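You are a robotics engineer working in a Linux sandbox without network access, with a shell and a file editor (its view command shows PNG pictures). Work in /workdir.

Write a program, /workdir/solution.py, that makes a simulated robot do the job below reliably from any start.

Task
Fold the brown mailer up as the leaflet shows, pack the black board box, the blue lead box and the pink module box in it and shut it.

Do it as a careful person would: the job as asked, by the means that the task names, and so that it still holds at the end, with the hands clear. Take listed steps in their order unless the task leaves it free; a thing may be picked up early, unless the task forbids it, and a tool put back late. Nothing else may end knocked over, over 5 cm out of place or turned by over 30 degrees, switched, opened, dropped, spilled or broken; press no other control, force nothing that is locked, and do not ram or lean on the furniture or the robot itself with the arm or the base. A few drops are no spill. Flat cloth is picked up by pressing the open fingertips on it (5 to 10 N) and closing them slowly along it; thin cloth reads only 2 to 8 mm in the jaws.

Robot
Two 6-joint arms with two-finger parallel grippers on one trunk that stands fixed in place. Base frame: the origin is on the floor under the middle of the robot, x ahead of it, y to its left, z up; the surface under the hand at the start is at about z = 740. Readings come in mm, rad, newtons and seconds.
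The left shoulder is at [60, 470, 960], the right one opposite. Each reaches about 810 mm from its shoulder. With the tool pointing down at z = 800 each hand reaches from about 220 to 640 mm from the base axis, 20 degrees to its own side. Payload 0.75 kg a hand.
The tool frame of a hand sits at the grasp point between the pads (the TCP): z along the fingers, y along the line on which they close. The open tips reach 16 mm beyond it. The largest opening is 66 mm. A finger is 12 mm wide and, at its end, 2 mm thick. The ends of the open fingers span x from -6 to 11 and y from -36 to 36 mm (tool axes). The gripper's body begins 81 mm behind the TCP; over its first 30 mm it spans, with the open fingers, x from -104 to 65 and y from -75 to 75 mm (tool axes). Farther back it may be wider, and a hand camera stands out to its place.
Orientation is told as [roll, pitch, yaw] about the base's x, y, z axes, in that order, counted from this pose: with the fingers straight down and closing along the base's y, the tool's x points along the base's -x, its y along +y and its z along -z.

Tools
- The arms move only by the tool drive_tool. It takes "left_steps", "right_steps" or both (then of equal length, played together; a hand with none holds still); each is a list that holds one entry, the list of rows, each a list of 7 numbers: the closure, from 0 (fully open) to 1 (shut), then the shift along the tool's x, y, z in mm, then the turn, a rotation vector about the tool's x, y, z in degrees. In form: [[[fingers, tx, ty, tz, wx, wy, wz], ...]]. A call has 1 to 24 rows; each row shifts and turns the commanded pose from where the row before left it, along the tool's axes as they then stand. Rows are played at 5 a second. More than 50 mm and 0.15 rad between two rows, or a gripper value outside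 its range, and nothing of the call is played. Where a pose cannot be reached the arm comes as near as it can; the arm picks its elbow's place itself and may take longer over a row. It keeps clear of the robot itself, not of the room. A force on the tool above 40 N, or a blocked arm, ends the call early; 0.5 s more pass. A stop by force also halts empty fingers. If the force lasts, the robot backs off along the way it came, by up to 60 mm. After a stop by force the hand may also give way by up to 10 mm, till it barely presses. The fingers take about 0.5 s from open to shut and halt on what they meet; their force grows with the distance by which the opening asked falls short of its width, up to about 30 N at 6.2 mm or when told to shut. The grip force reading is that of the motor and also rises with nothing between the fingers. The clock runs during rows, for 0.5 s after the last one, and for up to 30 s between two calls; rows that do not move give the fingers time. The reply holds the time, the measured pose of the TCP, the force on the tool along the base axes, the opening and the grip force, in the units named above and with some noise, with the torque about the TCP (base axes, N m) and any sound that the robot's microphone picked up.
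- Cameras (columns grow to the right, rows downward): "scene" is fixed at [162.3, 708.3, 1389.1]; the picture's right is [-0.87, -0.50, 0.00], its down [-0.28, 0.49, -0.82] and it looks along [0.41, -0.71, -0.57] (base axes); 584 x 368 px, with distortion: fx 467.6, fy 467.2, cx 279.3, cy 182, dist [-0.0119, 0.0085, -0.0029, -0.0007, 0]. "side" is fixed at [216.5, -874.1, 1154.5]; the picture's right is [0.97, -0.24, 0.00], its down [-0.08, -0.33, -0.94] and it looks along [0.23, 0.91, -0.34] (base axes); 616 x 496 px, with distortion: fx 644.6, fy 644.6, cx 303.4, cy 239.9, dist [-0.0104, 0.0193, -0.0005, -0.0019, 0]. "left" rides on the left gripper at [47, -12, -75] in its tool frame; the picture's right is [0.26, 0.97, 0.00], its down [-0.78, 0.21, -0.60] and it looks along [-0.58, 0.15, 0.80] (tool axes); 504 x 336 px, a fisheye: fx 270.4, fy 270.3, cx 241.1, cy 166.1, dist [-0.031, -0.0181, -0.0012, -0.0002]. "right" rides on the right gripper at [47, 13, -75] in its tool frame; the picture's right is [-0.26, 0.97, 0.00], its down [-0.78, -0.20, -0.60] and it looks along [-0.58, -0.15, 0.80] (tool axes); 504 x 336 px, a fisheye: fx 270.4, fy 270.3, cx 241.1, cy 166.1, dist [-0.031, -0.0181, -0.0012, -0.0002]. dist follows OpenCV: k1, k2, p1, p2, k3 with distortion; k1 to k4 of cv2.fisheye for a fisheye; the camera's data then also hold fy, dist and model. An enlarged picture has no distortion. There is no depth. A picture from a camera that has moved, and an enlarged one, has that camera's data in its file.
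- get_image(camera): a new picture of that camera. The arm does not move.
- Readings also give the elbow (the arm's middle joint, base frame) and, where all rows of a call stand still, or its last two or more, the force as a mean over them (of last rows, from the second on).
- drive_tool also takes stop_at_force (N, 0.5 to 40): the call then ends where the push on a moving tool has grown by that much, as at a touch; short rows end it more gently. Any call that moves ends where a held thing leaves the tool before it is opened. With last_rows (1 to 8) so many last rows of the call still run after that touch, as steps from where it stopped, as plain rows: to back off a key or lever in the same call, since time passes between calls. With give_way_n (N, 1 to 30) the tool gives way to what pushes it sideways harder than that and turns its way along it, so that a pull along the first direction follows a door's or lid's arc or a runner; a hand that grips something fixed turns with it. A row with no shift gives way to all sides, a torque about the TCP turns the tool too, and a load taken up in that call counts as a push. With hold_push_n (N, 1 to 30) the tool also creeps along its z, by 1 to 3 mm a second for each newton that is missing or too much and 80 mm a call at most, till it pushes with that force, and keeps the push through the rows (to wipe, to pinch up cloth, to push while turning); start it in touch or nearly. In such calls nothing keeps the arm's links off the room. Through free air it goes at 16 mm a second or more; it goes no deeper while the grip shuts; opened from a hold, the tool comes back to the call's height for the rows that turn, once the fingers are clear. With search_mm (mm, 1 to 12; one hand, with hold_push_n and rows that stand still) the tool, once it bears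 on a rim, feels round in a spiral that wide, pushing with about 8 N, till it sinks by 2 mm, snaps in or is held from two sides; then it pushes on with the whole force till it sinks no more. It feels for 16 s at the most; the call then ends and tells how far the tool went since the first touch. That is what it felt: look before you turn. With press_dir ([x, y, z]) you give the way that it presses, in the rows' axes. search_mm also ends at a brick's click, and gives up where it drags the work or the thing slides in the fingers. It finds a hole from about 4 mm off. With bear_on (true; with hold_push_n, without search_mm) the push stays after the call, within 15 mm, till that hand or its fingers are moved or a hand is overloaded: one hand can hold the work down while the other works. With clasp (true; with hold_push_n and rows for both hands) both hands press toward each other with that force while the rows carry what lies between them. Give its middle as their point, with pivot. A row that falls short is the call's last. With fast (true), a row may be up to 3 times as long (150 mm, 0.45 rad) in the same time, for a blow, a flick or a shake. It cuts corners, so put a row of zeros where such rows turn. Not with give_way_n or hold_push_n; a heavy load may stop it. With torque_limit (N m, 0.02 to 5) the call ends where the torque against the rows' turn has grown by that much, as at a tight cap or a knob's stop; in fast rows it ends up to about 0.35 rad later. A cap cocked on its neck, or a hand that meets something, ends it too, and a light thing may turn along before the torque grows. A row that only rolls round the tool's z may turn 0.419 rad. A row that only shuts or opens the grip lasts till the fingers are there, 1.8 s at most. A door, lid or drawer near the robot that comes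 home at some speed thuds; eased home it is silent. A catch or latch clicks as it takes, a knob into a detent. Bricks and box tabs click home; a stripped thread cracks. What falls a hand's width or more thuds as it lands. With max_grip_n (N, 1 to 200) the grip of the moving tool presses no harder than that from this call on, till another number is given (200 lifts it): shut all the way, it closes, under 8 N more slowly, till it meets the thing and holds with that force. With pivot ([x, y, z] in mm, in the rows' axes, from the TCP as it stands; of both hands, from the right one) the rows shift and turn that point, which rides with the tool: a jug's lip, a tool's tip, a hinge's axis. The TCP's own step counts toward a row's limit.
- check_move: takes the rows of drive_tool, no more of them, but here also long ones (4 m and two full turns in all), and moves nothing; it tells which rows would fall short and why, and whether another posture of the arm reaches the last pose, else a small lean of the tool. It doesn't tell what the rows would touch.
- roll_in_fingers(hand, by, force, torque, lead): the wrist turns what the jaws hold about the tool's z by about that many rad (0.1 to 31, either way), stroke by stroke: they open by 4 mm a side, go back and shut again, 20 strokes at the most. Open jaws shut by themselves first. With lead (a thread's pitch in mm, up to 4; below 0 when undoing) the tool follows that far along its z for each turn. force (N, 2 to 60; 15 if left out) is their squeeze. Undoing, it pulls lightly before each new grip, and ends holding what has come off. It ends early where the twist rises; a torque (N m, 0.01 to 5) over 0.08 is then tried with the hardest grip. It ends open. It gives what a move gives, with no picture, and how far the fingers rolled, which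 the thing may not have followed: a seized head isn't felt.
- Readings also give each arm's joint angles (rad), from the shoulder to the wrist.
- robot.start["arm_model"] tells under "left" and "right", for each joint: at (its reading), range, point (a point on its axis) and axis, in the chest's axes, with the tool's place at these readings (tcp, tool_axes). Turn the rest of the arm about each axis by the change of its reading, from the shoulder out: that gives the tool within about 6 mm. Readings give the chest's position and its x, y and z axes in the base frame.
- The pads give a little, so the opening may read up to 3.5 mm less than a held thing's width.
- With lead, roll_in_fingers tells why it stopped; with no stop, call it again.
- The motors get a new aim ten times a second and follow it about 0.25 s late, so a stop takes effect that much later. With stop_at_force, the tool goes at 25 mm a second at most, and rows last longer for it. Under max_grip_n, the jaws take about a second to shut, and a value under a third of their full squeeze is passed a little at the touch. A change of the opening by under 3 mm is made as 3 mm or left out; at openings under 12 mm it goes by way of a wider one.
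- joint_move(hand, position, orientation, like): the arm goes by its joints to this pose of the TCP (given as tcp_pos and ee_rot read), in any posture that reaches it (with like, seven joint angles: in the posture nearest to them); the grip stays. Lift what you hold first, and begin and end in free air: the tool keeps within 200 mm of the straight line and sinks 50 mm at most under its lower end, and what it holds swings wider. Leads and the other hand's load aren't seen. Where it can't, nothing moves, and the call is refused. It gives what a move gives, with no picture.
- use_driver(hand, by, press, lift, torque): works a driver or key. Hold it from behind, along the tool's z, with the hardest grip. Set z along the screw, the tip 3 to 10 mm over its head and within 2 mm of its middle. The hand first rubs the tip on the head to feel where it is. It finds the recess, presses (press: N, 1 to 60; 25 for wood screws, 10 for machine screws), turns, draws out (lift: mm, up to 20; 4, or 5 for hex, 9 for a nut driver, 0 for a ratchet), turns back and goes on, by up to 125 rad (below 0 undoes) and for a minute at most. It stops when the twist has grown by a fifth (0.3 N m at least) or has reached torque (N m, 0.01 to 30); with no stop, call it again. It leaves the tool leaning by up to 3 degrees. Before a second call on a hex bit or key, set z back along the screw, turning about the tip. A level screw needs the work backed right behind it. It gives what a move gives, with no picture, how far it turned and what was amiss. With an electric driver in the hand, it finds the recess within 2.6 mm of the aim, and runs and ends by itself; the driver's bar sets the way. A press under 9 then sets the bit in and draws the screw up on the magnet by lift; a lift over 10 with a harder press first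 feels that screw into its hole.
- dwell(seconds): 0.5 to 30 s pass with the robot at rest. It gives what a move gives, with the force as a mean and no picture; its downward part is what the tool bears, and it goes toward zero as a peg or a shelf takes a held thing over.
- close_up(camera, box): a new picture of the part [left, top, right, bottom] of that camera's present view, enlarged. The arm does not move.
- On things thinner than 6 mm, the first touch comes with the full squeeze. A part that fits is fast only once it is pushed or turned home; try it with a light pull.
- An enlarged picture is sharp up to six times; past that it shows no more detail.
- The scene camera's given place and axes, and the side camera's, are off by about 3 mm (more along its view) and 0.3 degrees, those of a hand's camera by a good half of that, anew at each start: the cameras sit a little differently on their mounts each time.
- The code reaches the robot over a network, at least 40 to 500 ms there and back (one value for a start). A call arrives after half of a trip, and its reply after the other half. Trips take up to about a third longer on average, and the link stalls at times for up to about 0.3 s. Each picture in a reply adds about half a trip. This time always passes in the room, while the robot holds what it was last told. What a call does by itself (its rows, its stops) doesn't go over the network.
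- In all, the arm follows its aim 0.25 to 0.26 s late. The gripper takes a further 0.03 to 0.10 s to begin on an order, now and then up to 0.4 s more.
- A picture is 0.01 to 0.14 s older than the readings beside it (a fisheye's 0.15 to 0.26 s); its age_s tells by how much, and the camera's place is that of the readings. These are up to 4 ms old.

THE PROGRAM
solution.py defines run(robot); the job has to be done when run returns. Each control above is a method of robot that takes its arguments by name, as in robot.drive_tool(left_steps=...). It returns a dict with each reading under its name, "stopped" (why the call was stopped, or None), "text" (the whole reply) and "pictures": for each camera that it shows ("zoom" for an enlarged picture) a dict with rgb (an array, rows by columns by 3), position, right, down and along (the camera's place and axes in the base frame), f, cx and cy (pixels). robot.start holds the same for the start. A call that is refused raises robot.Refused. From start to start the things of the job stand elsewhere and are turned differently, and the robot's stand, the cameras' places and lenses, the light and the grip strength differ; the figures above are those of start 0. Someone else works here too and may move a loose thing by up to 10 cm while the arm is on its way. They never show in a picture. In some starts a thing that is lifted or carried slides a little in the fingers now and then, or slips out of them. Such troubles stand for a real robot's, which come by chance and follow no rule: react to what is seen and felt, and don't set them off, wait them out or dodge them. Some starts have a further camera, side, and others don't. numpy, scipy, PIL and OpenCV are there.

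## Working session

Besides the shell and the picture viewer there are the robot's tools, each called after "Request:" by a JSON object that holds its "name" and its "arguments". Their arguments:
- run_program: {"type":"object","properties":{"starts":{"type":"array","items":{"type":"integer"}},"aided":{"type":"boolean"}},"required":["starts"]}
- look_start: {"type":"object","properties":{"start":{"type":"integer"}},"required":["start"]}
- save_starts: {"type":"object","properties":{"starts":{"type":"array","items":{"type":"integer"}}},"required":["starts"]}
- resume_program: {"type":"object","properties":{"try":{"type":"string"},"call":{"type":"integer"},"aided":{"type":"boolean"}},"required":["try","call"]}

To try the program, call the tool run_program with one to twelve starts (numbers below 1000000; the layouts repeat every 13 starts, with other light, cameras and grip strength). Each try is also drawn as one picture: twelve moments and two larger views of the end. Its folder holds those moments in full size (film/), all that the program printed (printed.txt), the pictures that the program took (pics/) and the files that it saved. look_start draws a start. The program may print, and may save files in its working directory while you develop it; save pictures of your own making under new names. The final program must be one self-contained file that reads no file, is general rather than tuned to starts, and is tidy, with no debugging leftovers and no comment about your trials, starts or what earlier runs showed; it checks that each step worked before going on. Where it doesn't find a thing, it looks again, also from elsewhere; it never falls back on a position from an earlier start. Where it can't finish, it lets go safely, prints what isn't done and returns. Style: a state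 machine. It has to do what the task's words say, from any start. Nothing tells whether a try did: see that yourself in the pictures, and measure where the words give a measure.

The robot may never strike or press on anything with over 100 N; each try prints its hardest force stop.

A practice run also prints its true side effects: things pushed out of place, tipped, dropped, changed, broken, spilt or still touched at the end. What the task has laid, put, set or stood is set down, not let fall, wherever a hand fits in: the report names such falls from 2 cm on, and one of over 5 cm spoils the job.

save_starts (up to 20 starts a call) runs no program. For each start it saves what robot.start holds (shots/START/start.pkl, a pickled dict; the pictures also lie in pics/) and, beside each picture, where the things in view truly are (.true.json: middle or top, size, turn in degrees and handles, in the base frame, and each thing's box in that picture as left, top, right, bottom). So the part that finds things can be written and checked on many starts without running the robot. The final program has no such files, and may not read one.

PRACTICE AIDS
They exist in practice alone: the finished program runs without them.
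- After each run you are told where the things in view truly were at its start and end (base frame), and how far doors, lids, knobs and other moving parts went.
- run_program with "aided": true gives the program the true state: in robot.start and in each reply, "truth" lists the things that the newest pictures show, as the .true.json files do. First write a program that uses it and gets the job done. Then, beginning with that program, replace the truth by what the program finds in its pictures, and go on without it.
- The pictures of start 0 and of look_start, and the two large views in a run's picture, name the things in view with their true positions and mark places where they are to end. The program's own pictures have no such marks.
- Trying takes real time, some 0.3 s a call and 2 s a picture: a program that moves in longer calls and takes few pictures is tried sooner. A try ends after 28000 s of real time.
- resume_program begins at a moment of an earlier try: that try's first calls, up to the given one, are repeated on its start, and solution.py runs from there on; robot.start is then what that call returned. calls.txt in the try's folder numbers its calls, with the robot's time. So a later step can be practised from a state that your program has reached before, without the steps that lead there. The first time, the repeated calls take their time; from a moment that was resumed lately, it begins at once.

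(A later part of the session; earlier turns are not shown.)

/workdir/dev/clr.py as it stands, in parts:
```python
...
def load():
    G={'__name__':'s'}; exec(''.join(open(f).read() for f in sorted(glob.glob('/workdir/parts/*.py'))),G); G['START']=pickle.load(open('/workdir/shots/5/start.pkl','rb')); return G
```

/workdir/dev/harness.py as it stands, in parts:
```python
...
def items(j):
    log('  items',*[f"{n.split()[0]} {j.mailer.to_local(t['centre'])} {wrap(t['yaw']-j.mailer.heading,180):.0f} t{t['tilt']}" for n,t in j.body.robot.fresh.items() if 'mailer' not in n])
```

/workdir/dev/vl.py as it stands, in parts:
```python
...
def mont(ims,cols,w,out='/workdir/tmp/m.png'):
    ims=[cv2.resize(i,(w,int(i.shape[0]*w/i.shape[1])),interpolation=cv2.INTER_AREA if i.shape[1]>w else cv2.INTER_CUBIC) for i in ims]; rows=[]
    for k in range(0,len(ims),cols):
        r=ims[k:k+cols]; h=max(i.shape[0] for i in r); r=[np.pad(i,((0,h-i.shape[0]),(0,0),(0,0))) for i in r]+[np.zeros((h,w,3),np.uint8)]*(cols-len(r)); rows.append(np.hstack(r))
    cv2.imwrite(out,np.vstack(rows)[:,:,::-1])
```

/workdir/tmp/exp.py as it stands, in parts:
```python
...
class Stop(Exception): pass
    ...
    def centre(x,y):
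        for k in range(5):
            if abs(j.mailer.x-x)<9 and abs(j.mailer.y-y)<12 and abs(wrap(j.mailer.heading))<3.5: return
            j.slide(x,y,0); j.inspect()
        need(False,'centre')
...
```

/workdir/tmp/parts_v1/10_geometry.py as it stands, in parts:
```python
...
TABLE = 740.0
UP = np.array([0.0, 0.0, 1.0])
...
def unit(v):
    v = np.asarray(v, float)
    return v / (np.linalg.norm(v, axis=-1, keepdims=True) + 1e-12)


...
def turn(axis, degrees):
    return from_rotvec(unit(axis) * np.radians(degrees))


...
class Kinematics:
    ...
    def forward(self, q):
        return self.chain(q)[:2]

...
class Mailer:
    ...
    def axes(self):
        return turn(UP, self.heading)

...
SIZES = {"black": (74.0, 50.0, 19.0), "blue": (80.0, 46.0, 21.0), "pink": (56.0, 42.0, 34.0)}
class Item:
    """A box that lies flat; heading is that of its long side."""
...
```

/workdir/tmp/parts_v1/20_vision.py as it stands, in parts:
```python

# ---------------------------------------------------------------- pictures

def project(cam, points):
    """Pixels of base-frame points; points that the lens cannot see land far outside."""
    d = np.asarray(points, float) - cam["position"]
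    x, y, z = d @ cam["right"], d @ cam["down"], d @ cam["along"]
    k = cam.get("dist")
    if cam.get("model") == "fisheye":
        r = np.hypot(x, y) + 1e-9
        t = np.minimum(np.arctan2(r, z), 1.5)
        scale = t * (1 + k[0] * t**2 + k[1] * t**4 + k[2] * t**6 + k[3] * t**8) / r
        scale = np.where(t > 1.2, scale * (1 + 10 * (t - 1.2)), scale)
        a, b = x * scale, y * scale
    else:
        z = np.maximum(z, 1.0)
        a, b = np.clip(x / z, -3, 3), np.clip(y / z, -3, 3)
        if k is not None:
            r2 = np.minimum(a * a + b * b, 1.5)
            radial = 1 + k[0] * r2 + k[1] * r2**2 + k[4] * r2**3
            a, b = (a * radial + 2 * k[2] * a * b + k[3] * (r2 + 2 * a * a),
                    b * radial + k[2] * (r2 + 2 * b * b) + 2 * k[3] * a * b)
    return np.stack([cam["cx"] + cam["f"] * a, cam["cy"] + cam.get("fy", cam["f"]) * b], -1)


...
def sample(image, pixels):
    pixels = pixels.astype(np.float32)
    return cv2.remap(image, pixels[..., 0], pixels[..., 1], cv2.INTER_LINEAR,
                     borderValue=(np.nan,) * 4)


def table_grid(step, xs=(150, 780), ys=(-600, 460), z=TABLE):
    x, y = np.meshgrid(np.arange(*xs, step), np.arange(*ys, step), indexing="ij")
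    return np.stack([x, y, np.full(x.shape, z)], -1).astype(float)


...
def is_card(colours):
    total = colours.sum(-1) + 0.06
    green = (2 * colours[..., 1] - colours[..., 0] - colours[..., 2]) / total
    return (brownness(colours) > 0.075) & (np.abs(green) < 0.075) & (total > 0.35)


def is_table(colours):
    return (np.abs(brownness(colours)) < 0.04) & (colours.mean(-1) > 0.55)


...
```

View /workdir/tmp/m.png

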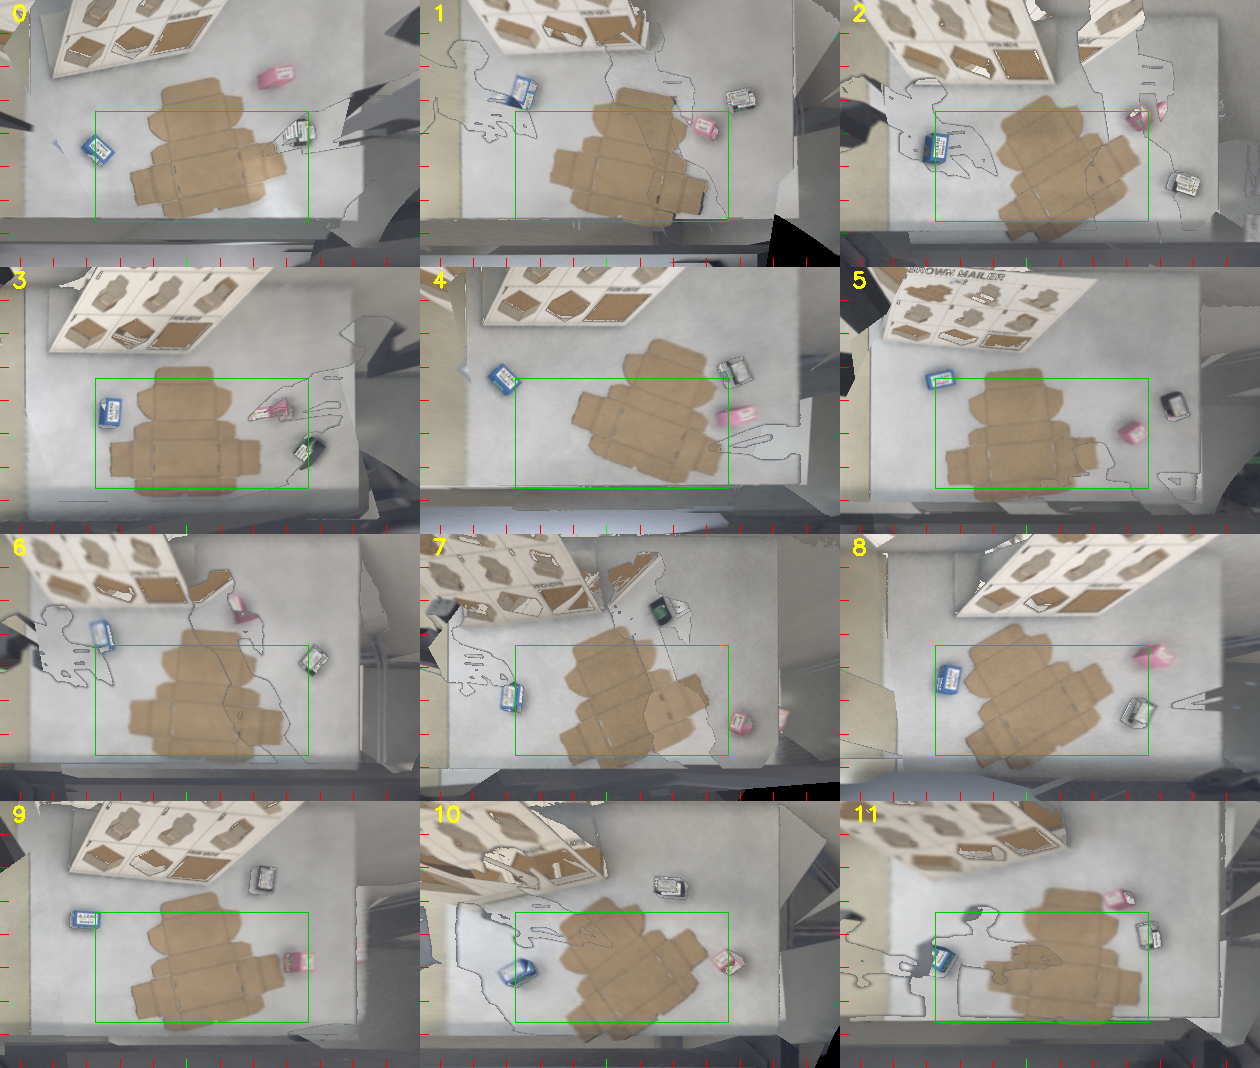

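```bash
cd /workdir; python3 - <<'E'
import sys; sys.path.insert(0,'/workdir/dev'); from vl import *
ims=[]
for s,h in ((0,'left'),(0,'right'),(3,'left'),(3,'right'),(7,'left'),(11,'right')):
    st=pickle.load(open(f'/workdir/shots/{s}/start.pkl','rb'))
    ims.append(st['pictures'][h]['rgb'])
mont(ims,3,400)
E
sed -n 1,30p dev/clr.py
```

```text
# gripper model and clearances (tool frame: origin at the fingertips, body at z<0)
import numpy as np,glob,pickle
def _box(xs,ys,ds,st=9):
    g=[np.linspace(a,b,max(2,int(abs(b-a)/st)+1)) for a,b in(xs,ys,ds)]
    P=np.stack(np.meshgrid(*g),-1).reshape(-1,3); on=sum((P[:,i]==g[i][0])|(P[:,i]==g[i][-1]) for i in range(3))>0
    return P[on]*[1,1,-1]
BODY=np.vstack([_box((-30,30),(-75,75),(97,125)),_box((-104,-30),(-22,22),(97,150)),_box((30,65),(-25,25),(85,108)),_box((-30,30),(-28,28),(125,250),14)])
_F=[]
for d in [0,2,4,7,10,13,16,20,24,28,32,36,40,45,50,55,60,66,72,80,88]:
    t=min(d,70)/70; x0,x1=-5.5-24.5*t,5.5+17.5*t; y0,y1=.087*min(d,60),2+.466*min(d,60)
    _F+=[(x,y,-d) for x in np.linspace(x0,x1,3+int(d/8)) for y in(y0,y1)]+[(x,(y0+y1)/2,-d) for x in(x0,x1)]
FING=np.array(_F)
def fingers(grip): 
    F=FING+[0,33*(1-grip),0]; return np.vstack([F,F*[1,-1,1]])
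def panel_dist(G,m,P):
    out={}
    for n,(rot,sh) in m.frames().items():
        L=(P-sh)@rot; poly=np.array(G['PANELS'][n][3],float); a=poly; b=np.roll(poly,-1,0)
        lo,hi=poly.min(0)-30,poly.max(0)+30; k=np.where((abs(L[:,2])<32)&(L[:,:2]>lo).all(1)&(L[:,:2]<hi).all(1))[0]
        if not len(k): continue
        q=L[k,None,:2]; e=b-a; t=np.clip(((q-a)*e).sum(-1)/((e*e).sum(-1)+1e-9),0,1); dd=np.linalg.norm(q-a-t[...,None]*e,axis=-1).min(1)
        cr=((a[:,1]>q[...,1])!=(b[:,1]>q[...,1]))&(q[...,0]<a[:,0]+(q[...,1]-a[:,1])*e[:,0]/(e[:,1]+1e-9)); dd[cr.sum(1)%2==1]=0
        D=np.hypot(dd,np.maximum(abs(L[k,2]-1.5)-1.5,0)); near=k[D<1.5]
        out[n]=(D.min(),k[D.argmin()],near)
    return out
def load():
    G={'__name__':'s'}; exec(''.join(open(f).read() for f in sorted(glob.glob('/workdir/parts/*.py'))),G); G['START']=pickle.load(open('/workdir/shots/5/start.pkl','rb')); return G
```

View /workdir/tmp/m.png

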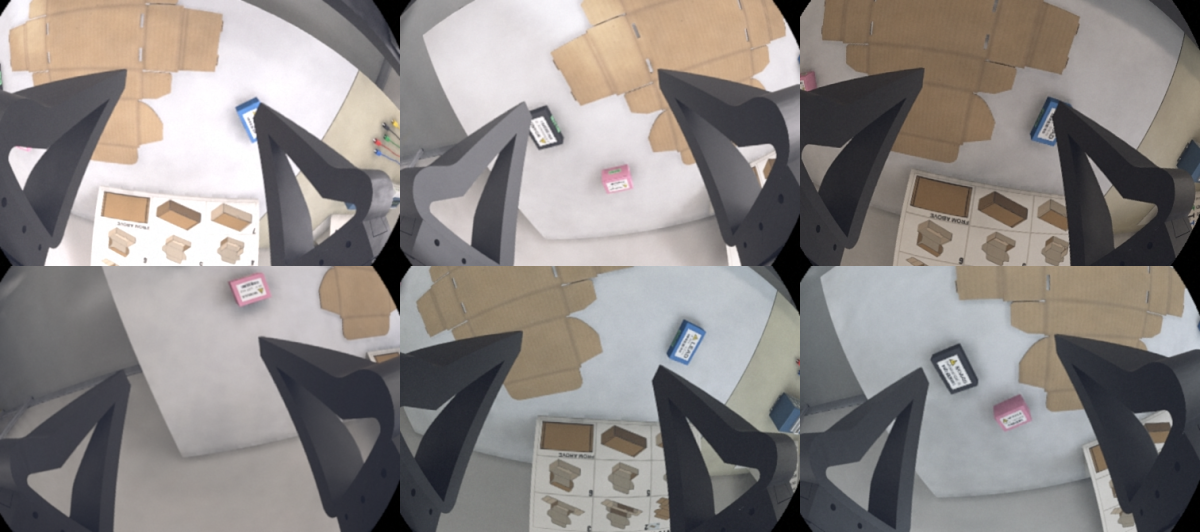

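```bash
cd /workdir; cat > parts/25_items.py <<'E'


def hidden_pixels(cam, tcp, axes, gap):
    """What the hand's own fingers and the rim of its lens take from its camera's picture."""
    rows, columns = np.indices(cam["rgb"].shape[:2])
    hidden = (np.hypot(columns - cam["cx"], rows - cam["cy"]) > 0.94 * cam["f"]).astype(np.uint8)
    for side in (1, -1):
        points = np.array([(x, side * (gap / 2 + y), z) for z, xs, ys in FINGER_SECTIONS
                           for x in np.linspace(*xs, 5) for y in ys])
        pixels = project(cam, tcp + points @ axes.T)
        cv2.fillConvexPoly(hidden, cv2.convexHull(np.round(pixels).astype(np.int32)), 1)
    return hidden > 0


def has_colour(name, colours):
    """Where the colours are those of the named box, apart from its label."""
    total = colours.sum(-1) + 0.06
    red, green, blue = np.moveaxis(colours, -1, 0) / total
    if name == "blue":
        return blue - red > 0.09
    if name == "pink":
        return (red - green > 0.04) & (blue - green > 0)
    return (total < 1.35) & (np.abs(blue - red) < 0.09) & (red - green < 0.03)


def item_outline(cam, x, y, heading, size):
    """The part of the table that a box covers as seen from a camera."""
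    corners = np.array([(a, b, c) for a in (-0.5, 0.5) for b in (-0.5, 0.5) for c in (0, 1)])
    corners = [x, y, TABLE] + (corners * size) @ turn(UP, heading).T - cam["position"]
    shadow = cam["position"] + corners * ((TABLE - cam["position"][2]) / corners[:, 2:])
    return shadow[cv2.convexHull(shadow[:, :2].astype(np.float32), returnPoints=False)[:, 0], :2]


def beyond_outline(outline, points):
    """How far points lie outside a convex outline; below zero inside it."""
    normals = unit(np.roll(outline, -1, 0) - outline)[:, ::-1] * [1, -1]
    return (points @ normals.T - (outline * normals).sum(1)).max(1)


def fit_item(cam, name, rim):
    """Fit a box, lying flat or on its side, to points of its outline: (miss in mm, item)."""
    length, width, height = SIZES[name]
    seen, fits = rim.mean(0), []
    for size, doubt in (((length, width, height), 0.0), ((length, height, width), 0.6)):
        def misses(x):
            return beyond_outline(item_outline(cam, *x, size), rim)

        guess = seen + (cam["position"][:2] - seen) * size[2] / 2 / (cam["position"][2] - TABLE)
        for heading in (0, 45, 90, 135):
            fit = least_squares(misses, [*guess, heading], loss="soft_l1", max_nfev=15)
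            fits.append((np.abs(fit.fun).mean() + doubt, Item(name, *fit.x, size)))
    return min(fits, key=lambda fit: fit[0])


def find_item(cam, name):
    """The named box on the table in one picture: (uncertainty in mm, item), or None."""
    step = 1.5
    grid = table_grid(step, (215, 760), (-580, 430))
    colours = sample(cam["colours"], project(cam, grid))
    unseen = ~np.isfinite(colours).all(-1)
    if name != "black":
        unseen |= has_colour("black", colours) & (colours.sum(-1) < 0.9)
    unseen = cv2.dilate(unseen.astype(np.uint8), np.ones((5, 5), np.uint8))
    mask = cv2.morphologyEx(has_colour(name, colours).astype(np.uint8), cv2.MORPH_CLOSE,
                            np.ones((9, 9), np.uint8))
    found = []
    for blob in cv2.findContours(mask, cv2.RETR_EXTERNAL, cv2.CHAIN_APPROX_NONE)[0]:
        hull = cv2.convexHull(blob)
        area = cv2.contourArea(hull) * step**2
        if not 1200 < area < 14000:
            continue
        drawn = cv2.polylines(np.zeros_like(mask), [hull], True, 1)
        rim = grid[(drawn > unseen) & (cv2.dilate(mask, np.ones((5, 5), np.uint8)) > 0)][::2, :2]
        if len(rim) < 25:
            continue
        miss, item = fit_item(cam, name, rim)
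        outline = item_outline(cam, *item.centre[:2], item.heading, item.size).astype(np.float32)
        share = area / cv2.contourArea(outline)
        around = colours[(cv2.dilate(drawn, np.ones((11, 11), np.uint8)) > unseen)
                         & (cv2.fillConvexPoly(np.zeros_like(mask), hull, 1) == 0)]
        on_table = (is_table(around) | is_card(around)).mean()
        pixel = np.linalg.norm(item.centre - cam["position"]) / cam["f"]
        found.append((miss, share, on_table, pixel, item))
    return found
E
python3 - <<'E'
import re
p='/workdir/parts/20_vision.py'; s=open(p).read()
s=s.replace('''# ---------------------------------------------------------------- pictures
''','''# ---------------------------------------------------------------- pictures

# Cuts through a finger: place along the tool's z, span in x, span outward from the pad.
FINGER_SECTIONS = [(17, (-7, 7), (-1.5, 4)), (-14, (-19, 16), (0, 19)), (-44, (-34, 25), (2, 36)),
                   (-70, (-40, 25), (2, 50))]

''',1)
open(p,'w').write(s)
E
cat > tmp/it.py <<'E'
import sys,json; sys.path.insert(0,'/workdir/dev'); from vl import *
G=load(); ims=[]
for s,h in ((0,'left'),(0,'right'),(3,'left'),(7,'left')):
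    st=pickle.load(open(f'/workdir/shots/{s}/start.pkl','rb')); c=st['pictures'][h]; k=G['Kinematics'](st,h)
    m=G['hidden_pixels'](c,*k.forward(k.home),66); im=c['rgb'].copy()
    cv2.drawContours(im,cv2.findContours(m.astype(np.uint8),cv2.RETR_LIST,1)[0],-1,(255,0,0),1); ims.append(im)
mont(ims,2,450)
E
python3 tmp/it.py
```

```text
(no output)
```

View /workdir/tmp/m.png

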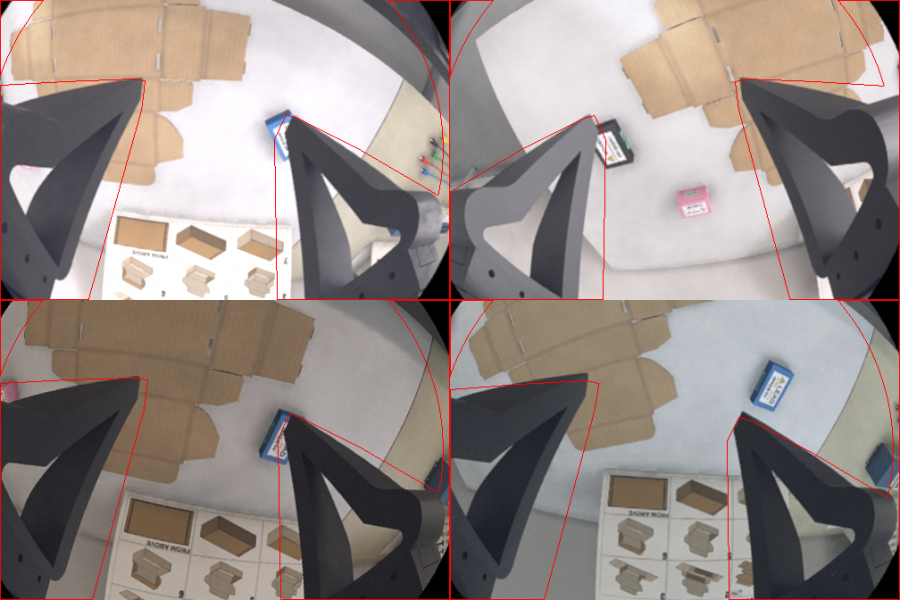

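```bash
cd /workdir; python3 - <<'E'
p='/workdir/parts/20_vision.py'; s=open(p).read()
a=s.index('FINGER_SECTIONS'); b=s.index('def project')
s=s[:a]+'''FINGER_SECTIONS = [(19, (-6, 9), (-1.5, 4)), (-14, (-17, 18), (1, 19)), (-44, (-30, 26), (4, 36)),
                   (-70, (-36, 26), (5, 50))]


'''+s[b:]
open(p,'w').write(s)
E
cat > tmp/it.py <<'E'
import sys,json,time; sys.path.insert(0,'/workdir/dev'); from vl import *
G=load(); good=[];bad=[];missed=[]; t0=time.time()
for s in range(13):
    st=pickle.load(open(f'/workdir/shots/{s}/start.pkl','rb'))
    for h,c in st['pictures'].items():
        d=json.load(open(f'/workdir/shots/{s}/pics/000_{h}.true.json')); d=d if isinstance(d,list) else d['things']
        T={}
        for f in glob.glob(f'/workdir/shots/{s}/pics/*.true.json'):
            e=json.load(open(f)); T.update({t['name'].split()[0]:t for t in (e if isinstance(e,list) else e['things'])})
        w=G['table_colour'](c)
        if w is None: continue
        c['colours']=G['balanced'](c,w)
        if h in('left','right'):
            k=G['Kinematics'](st,h); c['colours'][G['hidden_pixels'](c,*k.forward(k.home),66)]=np.nan
        for n in G['SIZES']:
            t=T[n]; hit=False
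            for miss,share,on,px,it in G['find_item'](c,n):
                e=np.linalg.norm(it.centre[:2]-t['centre'][:2]); a=G['wrap'](it.heading-t['yaw'],180)
                row=f"{s}{h[:2]} {n[:3]} m{miss:.1f} s{share:.2f} t{on:.2f} p{px:.1f}"+(' SIDE' if it.size!=G['SIZES'][n] else '')
                if e<45: good.append((row+f" e{e:.0f} a{a:.0f}",h,e,a,miss,share,on,'SIDE' in row)); hit=True
                else: bad.append((row+f" {it.centre[:2].round()}",miss,share,on))
            if not hit and any(x['name'].startswith(n) for x in d): missed.append(f'{s}{h[:2]}{n[:3]}')
print(len(good),'t',time.time()-t0)
A=np.array([g[2:7] for g in good if g[1][0]=='s']); print('fixed pct e,a,miss,share,on\n',np.round(np.percentile(abs(A),[10,50,90],axis=0),2).tolist())
for g in good:
    if abs(g[3])>9 or (g[1][0]=='s' and g[2]>9) or g[7] or g[6]<.6: print(g[0])
print('BAD'); [print(b[0]) for b in bad if b[3]>.4]; print(len(bad),'missed',*missed)
E
python3 tmp/it.py
```

```text
99 t 69.98754239082336
fixed pct e,a,miss,share,on
 [[2.05, 0.48, 0.55, 0.65, 0.74], [6.27, 1.21, 0.97, 0.95, 0.86], [13.02, 6.24, 2.19, 1.02, 1.0]]
0sc pin m0.7 s1.02 t1.00 p2.7 e10 a-1
0si blu m1.0 s0.80 t0.72 p1.9 e16 a3
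1sc bla m1.0 s0.94 t0.84 p2.7 e9 a0
1sc blu m2.3 s0.76 t0.59 p3.2 e17 a-2
1sc pin m0.9 s1.05 t0.98 p2.6 e11 a1
2sc pin m3.1 s0.64 t0.60 p2.6 SIDE e27 a-24
2si pin m0.9 s0.95 t1.00 p2.2 e12 a2
3sc blu m0.9 s0.93 t0.76 p2.4 e13 a1
3si blu m1.4 s0.91 t0.75 p2.0 e13 a4
4sc bla m1.8 s0.82 t0.86 p3.0 e10 a-6
4sc pin m2.5 s0.95 t1.00 p3.0 SIDE e4 a10
6sc blu m2.2 s0.66 t0.52 p4.0 e4 a3
7si pin m0.8 s1.01 t0.78 p2.0 e11 a-2
8sc bla m1.9 s0.61 t0.83 p3.0 e19 a-0
8sc pin m1.1 s1.02 t1.00 p3.0 e13 a1
8si blu m1.1 s0.94 t0.77 p2.0 e12 a-2
9si bla m1.9 s0.77 t0.84 p2.3 e18 a9
9si pin m0.7 s0.98 t0.90 p2.4 e18 a-2
10sc blu m2.3 s0.71 t0.60 p3.9 e13 a-9
10si blu m1.1 s0.82 t0.73 p1.9 e12 a-4
11sc bla m1.3 s0.54 t0.83 p3.9 e10 a-1
11sc pin m0.9 s0.86 t1.00 p4.0 e11 a-1
11si blu m1.2 s0.91 t0.82 p1.9 e10 a3
12sc bla m1.5 s0.63 t0.87 p2.6 e12 a-4
12sc pin m0.9 s1.03 t1.00 p2.4 e9 a-2
12si pin m2.3 s0.93 t1.00 p2.2 SIDE e3 a10
BAD
0sc bla m10.9 s1.16 t0.60 p2.9 SIDE [ 255. -471.]
0si bla m2.5 s0.88 t0.60 p1.4 SIDE [228. -63.]
1sc bla m38.0 s1.85 t0.84 p2.6 SIDE [ 568. -574.]
1sc bla m26.6 s1.29 t0.53 p2.8 SIDE [221. 120.]
1si bla m2.8 s1.05 t0.82 p1.2 SIDE [ 233. -304.]
4si bla m69.2 s1.05 t0.75 p1.2 SIDE [ 220. -133.]
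5sc bla m14.5 s1.93 t0.76 p4.3 [ 252. -465.]
5le blu m0.8 s0.63 t0.73 p1.7 [609. 243.]
8sc bla m4.5 s0.83 t0.88 p3.2 SIDE [ 395. -484.]
9sc bla m10.1 s1.22 t0.71 p3.4 SIDE [ 235. -438.]
10sc bla m4.2 s0.74 t0.56 p3.7 SIDE [696.  -9.]
10le pin m1.3 s0.79 t0.99 p2.1 [ 381. -351.]
10si bla m6.9 s0.66 t0.86 p1.6 SIDE [683. -63.]
11sc bla m2.4 s0.87 t0.79 p5.0 [404. 370.]
11sc bla m3.9 s0.66 t0.44 p4.9 SIDE [232. 362.]
11sc bla m3.5 s0.94 t0.44 p3.6 SIDE [ 229. -559.]
11si bla m5.2 s0.82 t0.98 p2.0 SIDE [567. 289.]
11si bla m1.7 s0.87 t0.71 p1.4 SIDE [225. -75.]
11si bla m1.3 s0.99 t0.66 p1.0 SIDE [ 225. -387.]
12sc bla m4.3 s0.99 t0.88 p2.8 SIDE [ 480. -532.]
12si bla m8.2 s0.96 t0.93 p2.6 SIDE [ 548. -439.]
29 missed 0scbla 0riblu 0lebla 0leblu 0lepin 1riblu 1lebla 1lepin 2scbla 2scblu 2riblu 2lebla 2leblu 2lepin 3scbla 3scpin 3ribla 3riblu 3lebla 3lepin 4riblu 4lebla 4leblu 4lepin 5ribla 5riblu 5lebla 5leblu 5lepin 5sibla 6riblu 6ripin 6lebla 6lepin 7scbla 7ribla 7riblu 7ripin 7lebla 7lepin 8riblu 8lebla 8lepin 9riblu 9lebla 10riblu 10lebla 10lepin 11scblu 11riblu 11lebla 11lepin 12riblu 12lebla 12leblu 12lepin 12sibla
```

```bash
cd /workdir; f=$(ls runs/052_start0*/pics/*zoom*.json | head -1); cat $f | tr -d ' \n'; echo; cat runs/052_start0*/pics/000_side.json shots/0/pics/000_side.json 2>/dev/null| tr -d ' \n' | head -c 700; echo; python3 -c "
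import cv2,glob
for f in sorted(glob.glob('runs/052_start0*/pics/*zoom*.png'))[:3]: print(cv2.imread(f).shape)"; du -sh runs; df -h /workdir | tail -1; nproc; grep -n "blue\|STOP\|!" runs/052_start2*/log.txt | tail -8 | cut -c1-260
```

```text
{"position":[216.5,-874.1,1154.5],"right":[0.9708,-0.24,0.0],"down":[-0.0826,-0.3341,-0.9389],"along":[0.2253,0.9115,-0.3441],"f":1433.4,"cx":436.2,"cy":179.7,"age_s":0.121}
{"position":[216.5,-874.1,1154.5],"right":[0.9708,-0.24,0.0],"down":[-0.0826,-0.3341,-0.9389],"along":[0.2253,0.9115,-0.3441],"f":644.6,"cx":303.4,"cy":239.9,"fy":644.6,"dist":[-0.0104,0.0193,-0.0005,-0.0019,0],"model":"radial","age_s":0.122}{"position":[216.5,-874.1,1154.5],"right":[0.9708,-0.24,0.0],"down":[-0.0826,-0.3341,-0.9389],"along":[0.2253,0.9115,-0.3441],"f":644.6,"cx":303.4,"cy":239.9,"fy":644.6,"dist":[-0.0104,0.0193,-0.0005,-0.0019,0],"model":"radial","age_s":0.122}
(500, 616, 3)
(500, 616, 3)
(500, 616, 3)
712M	runs
/dev/vda        252G  2.2G   79G   3% /
2
7:  items black [ -12.7 -448.8    9. ] 68 t0 blue [122.5 297.9  10. ] -10 t0 pink [ 187.8 -324.8   17. ] 43 t0
48:   ! 267 ['heard: click, click']
66:   ! 334 ['heard: click, click']
73:  items black [-122.6 -440.3    9. ] 63 t0 blue [ 77.1 291.8  10. ] -15 t0 pink [  87.9 -334.2   17. ] 38 t0
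79:  items black [  3.1 -40.7  12. ] 1 t0 blue [ 78.  290.7  10. ] -15 t0 pink [  88.8 -335.3   17. ] 38 t0
80:blue [451.  279.  750.5] (np.float64(224.48343719397263), 20, -8.0)
81:   ! 396 ['stops so far: 1, the hardest at 40 N', 'stopped in row 1 (left hand): the force on the tool passed its limit at 40 N (the readings are from after the stop); the commanded pose is now the mea']
82:STOP Trouble('the arm was stopped: stopped in row 1 (left hand): the force on the tool passed its limit at 40 N (the readings are from after the stop); the commanded pose is now the measured one')
```

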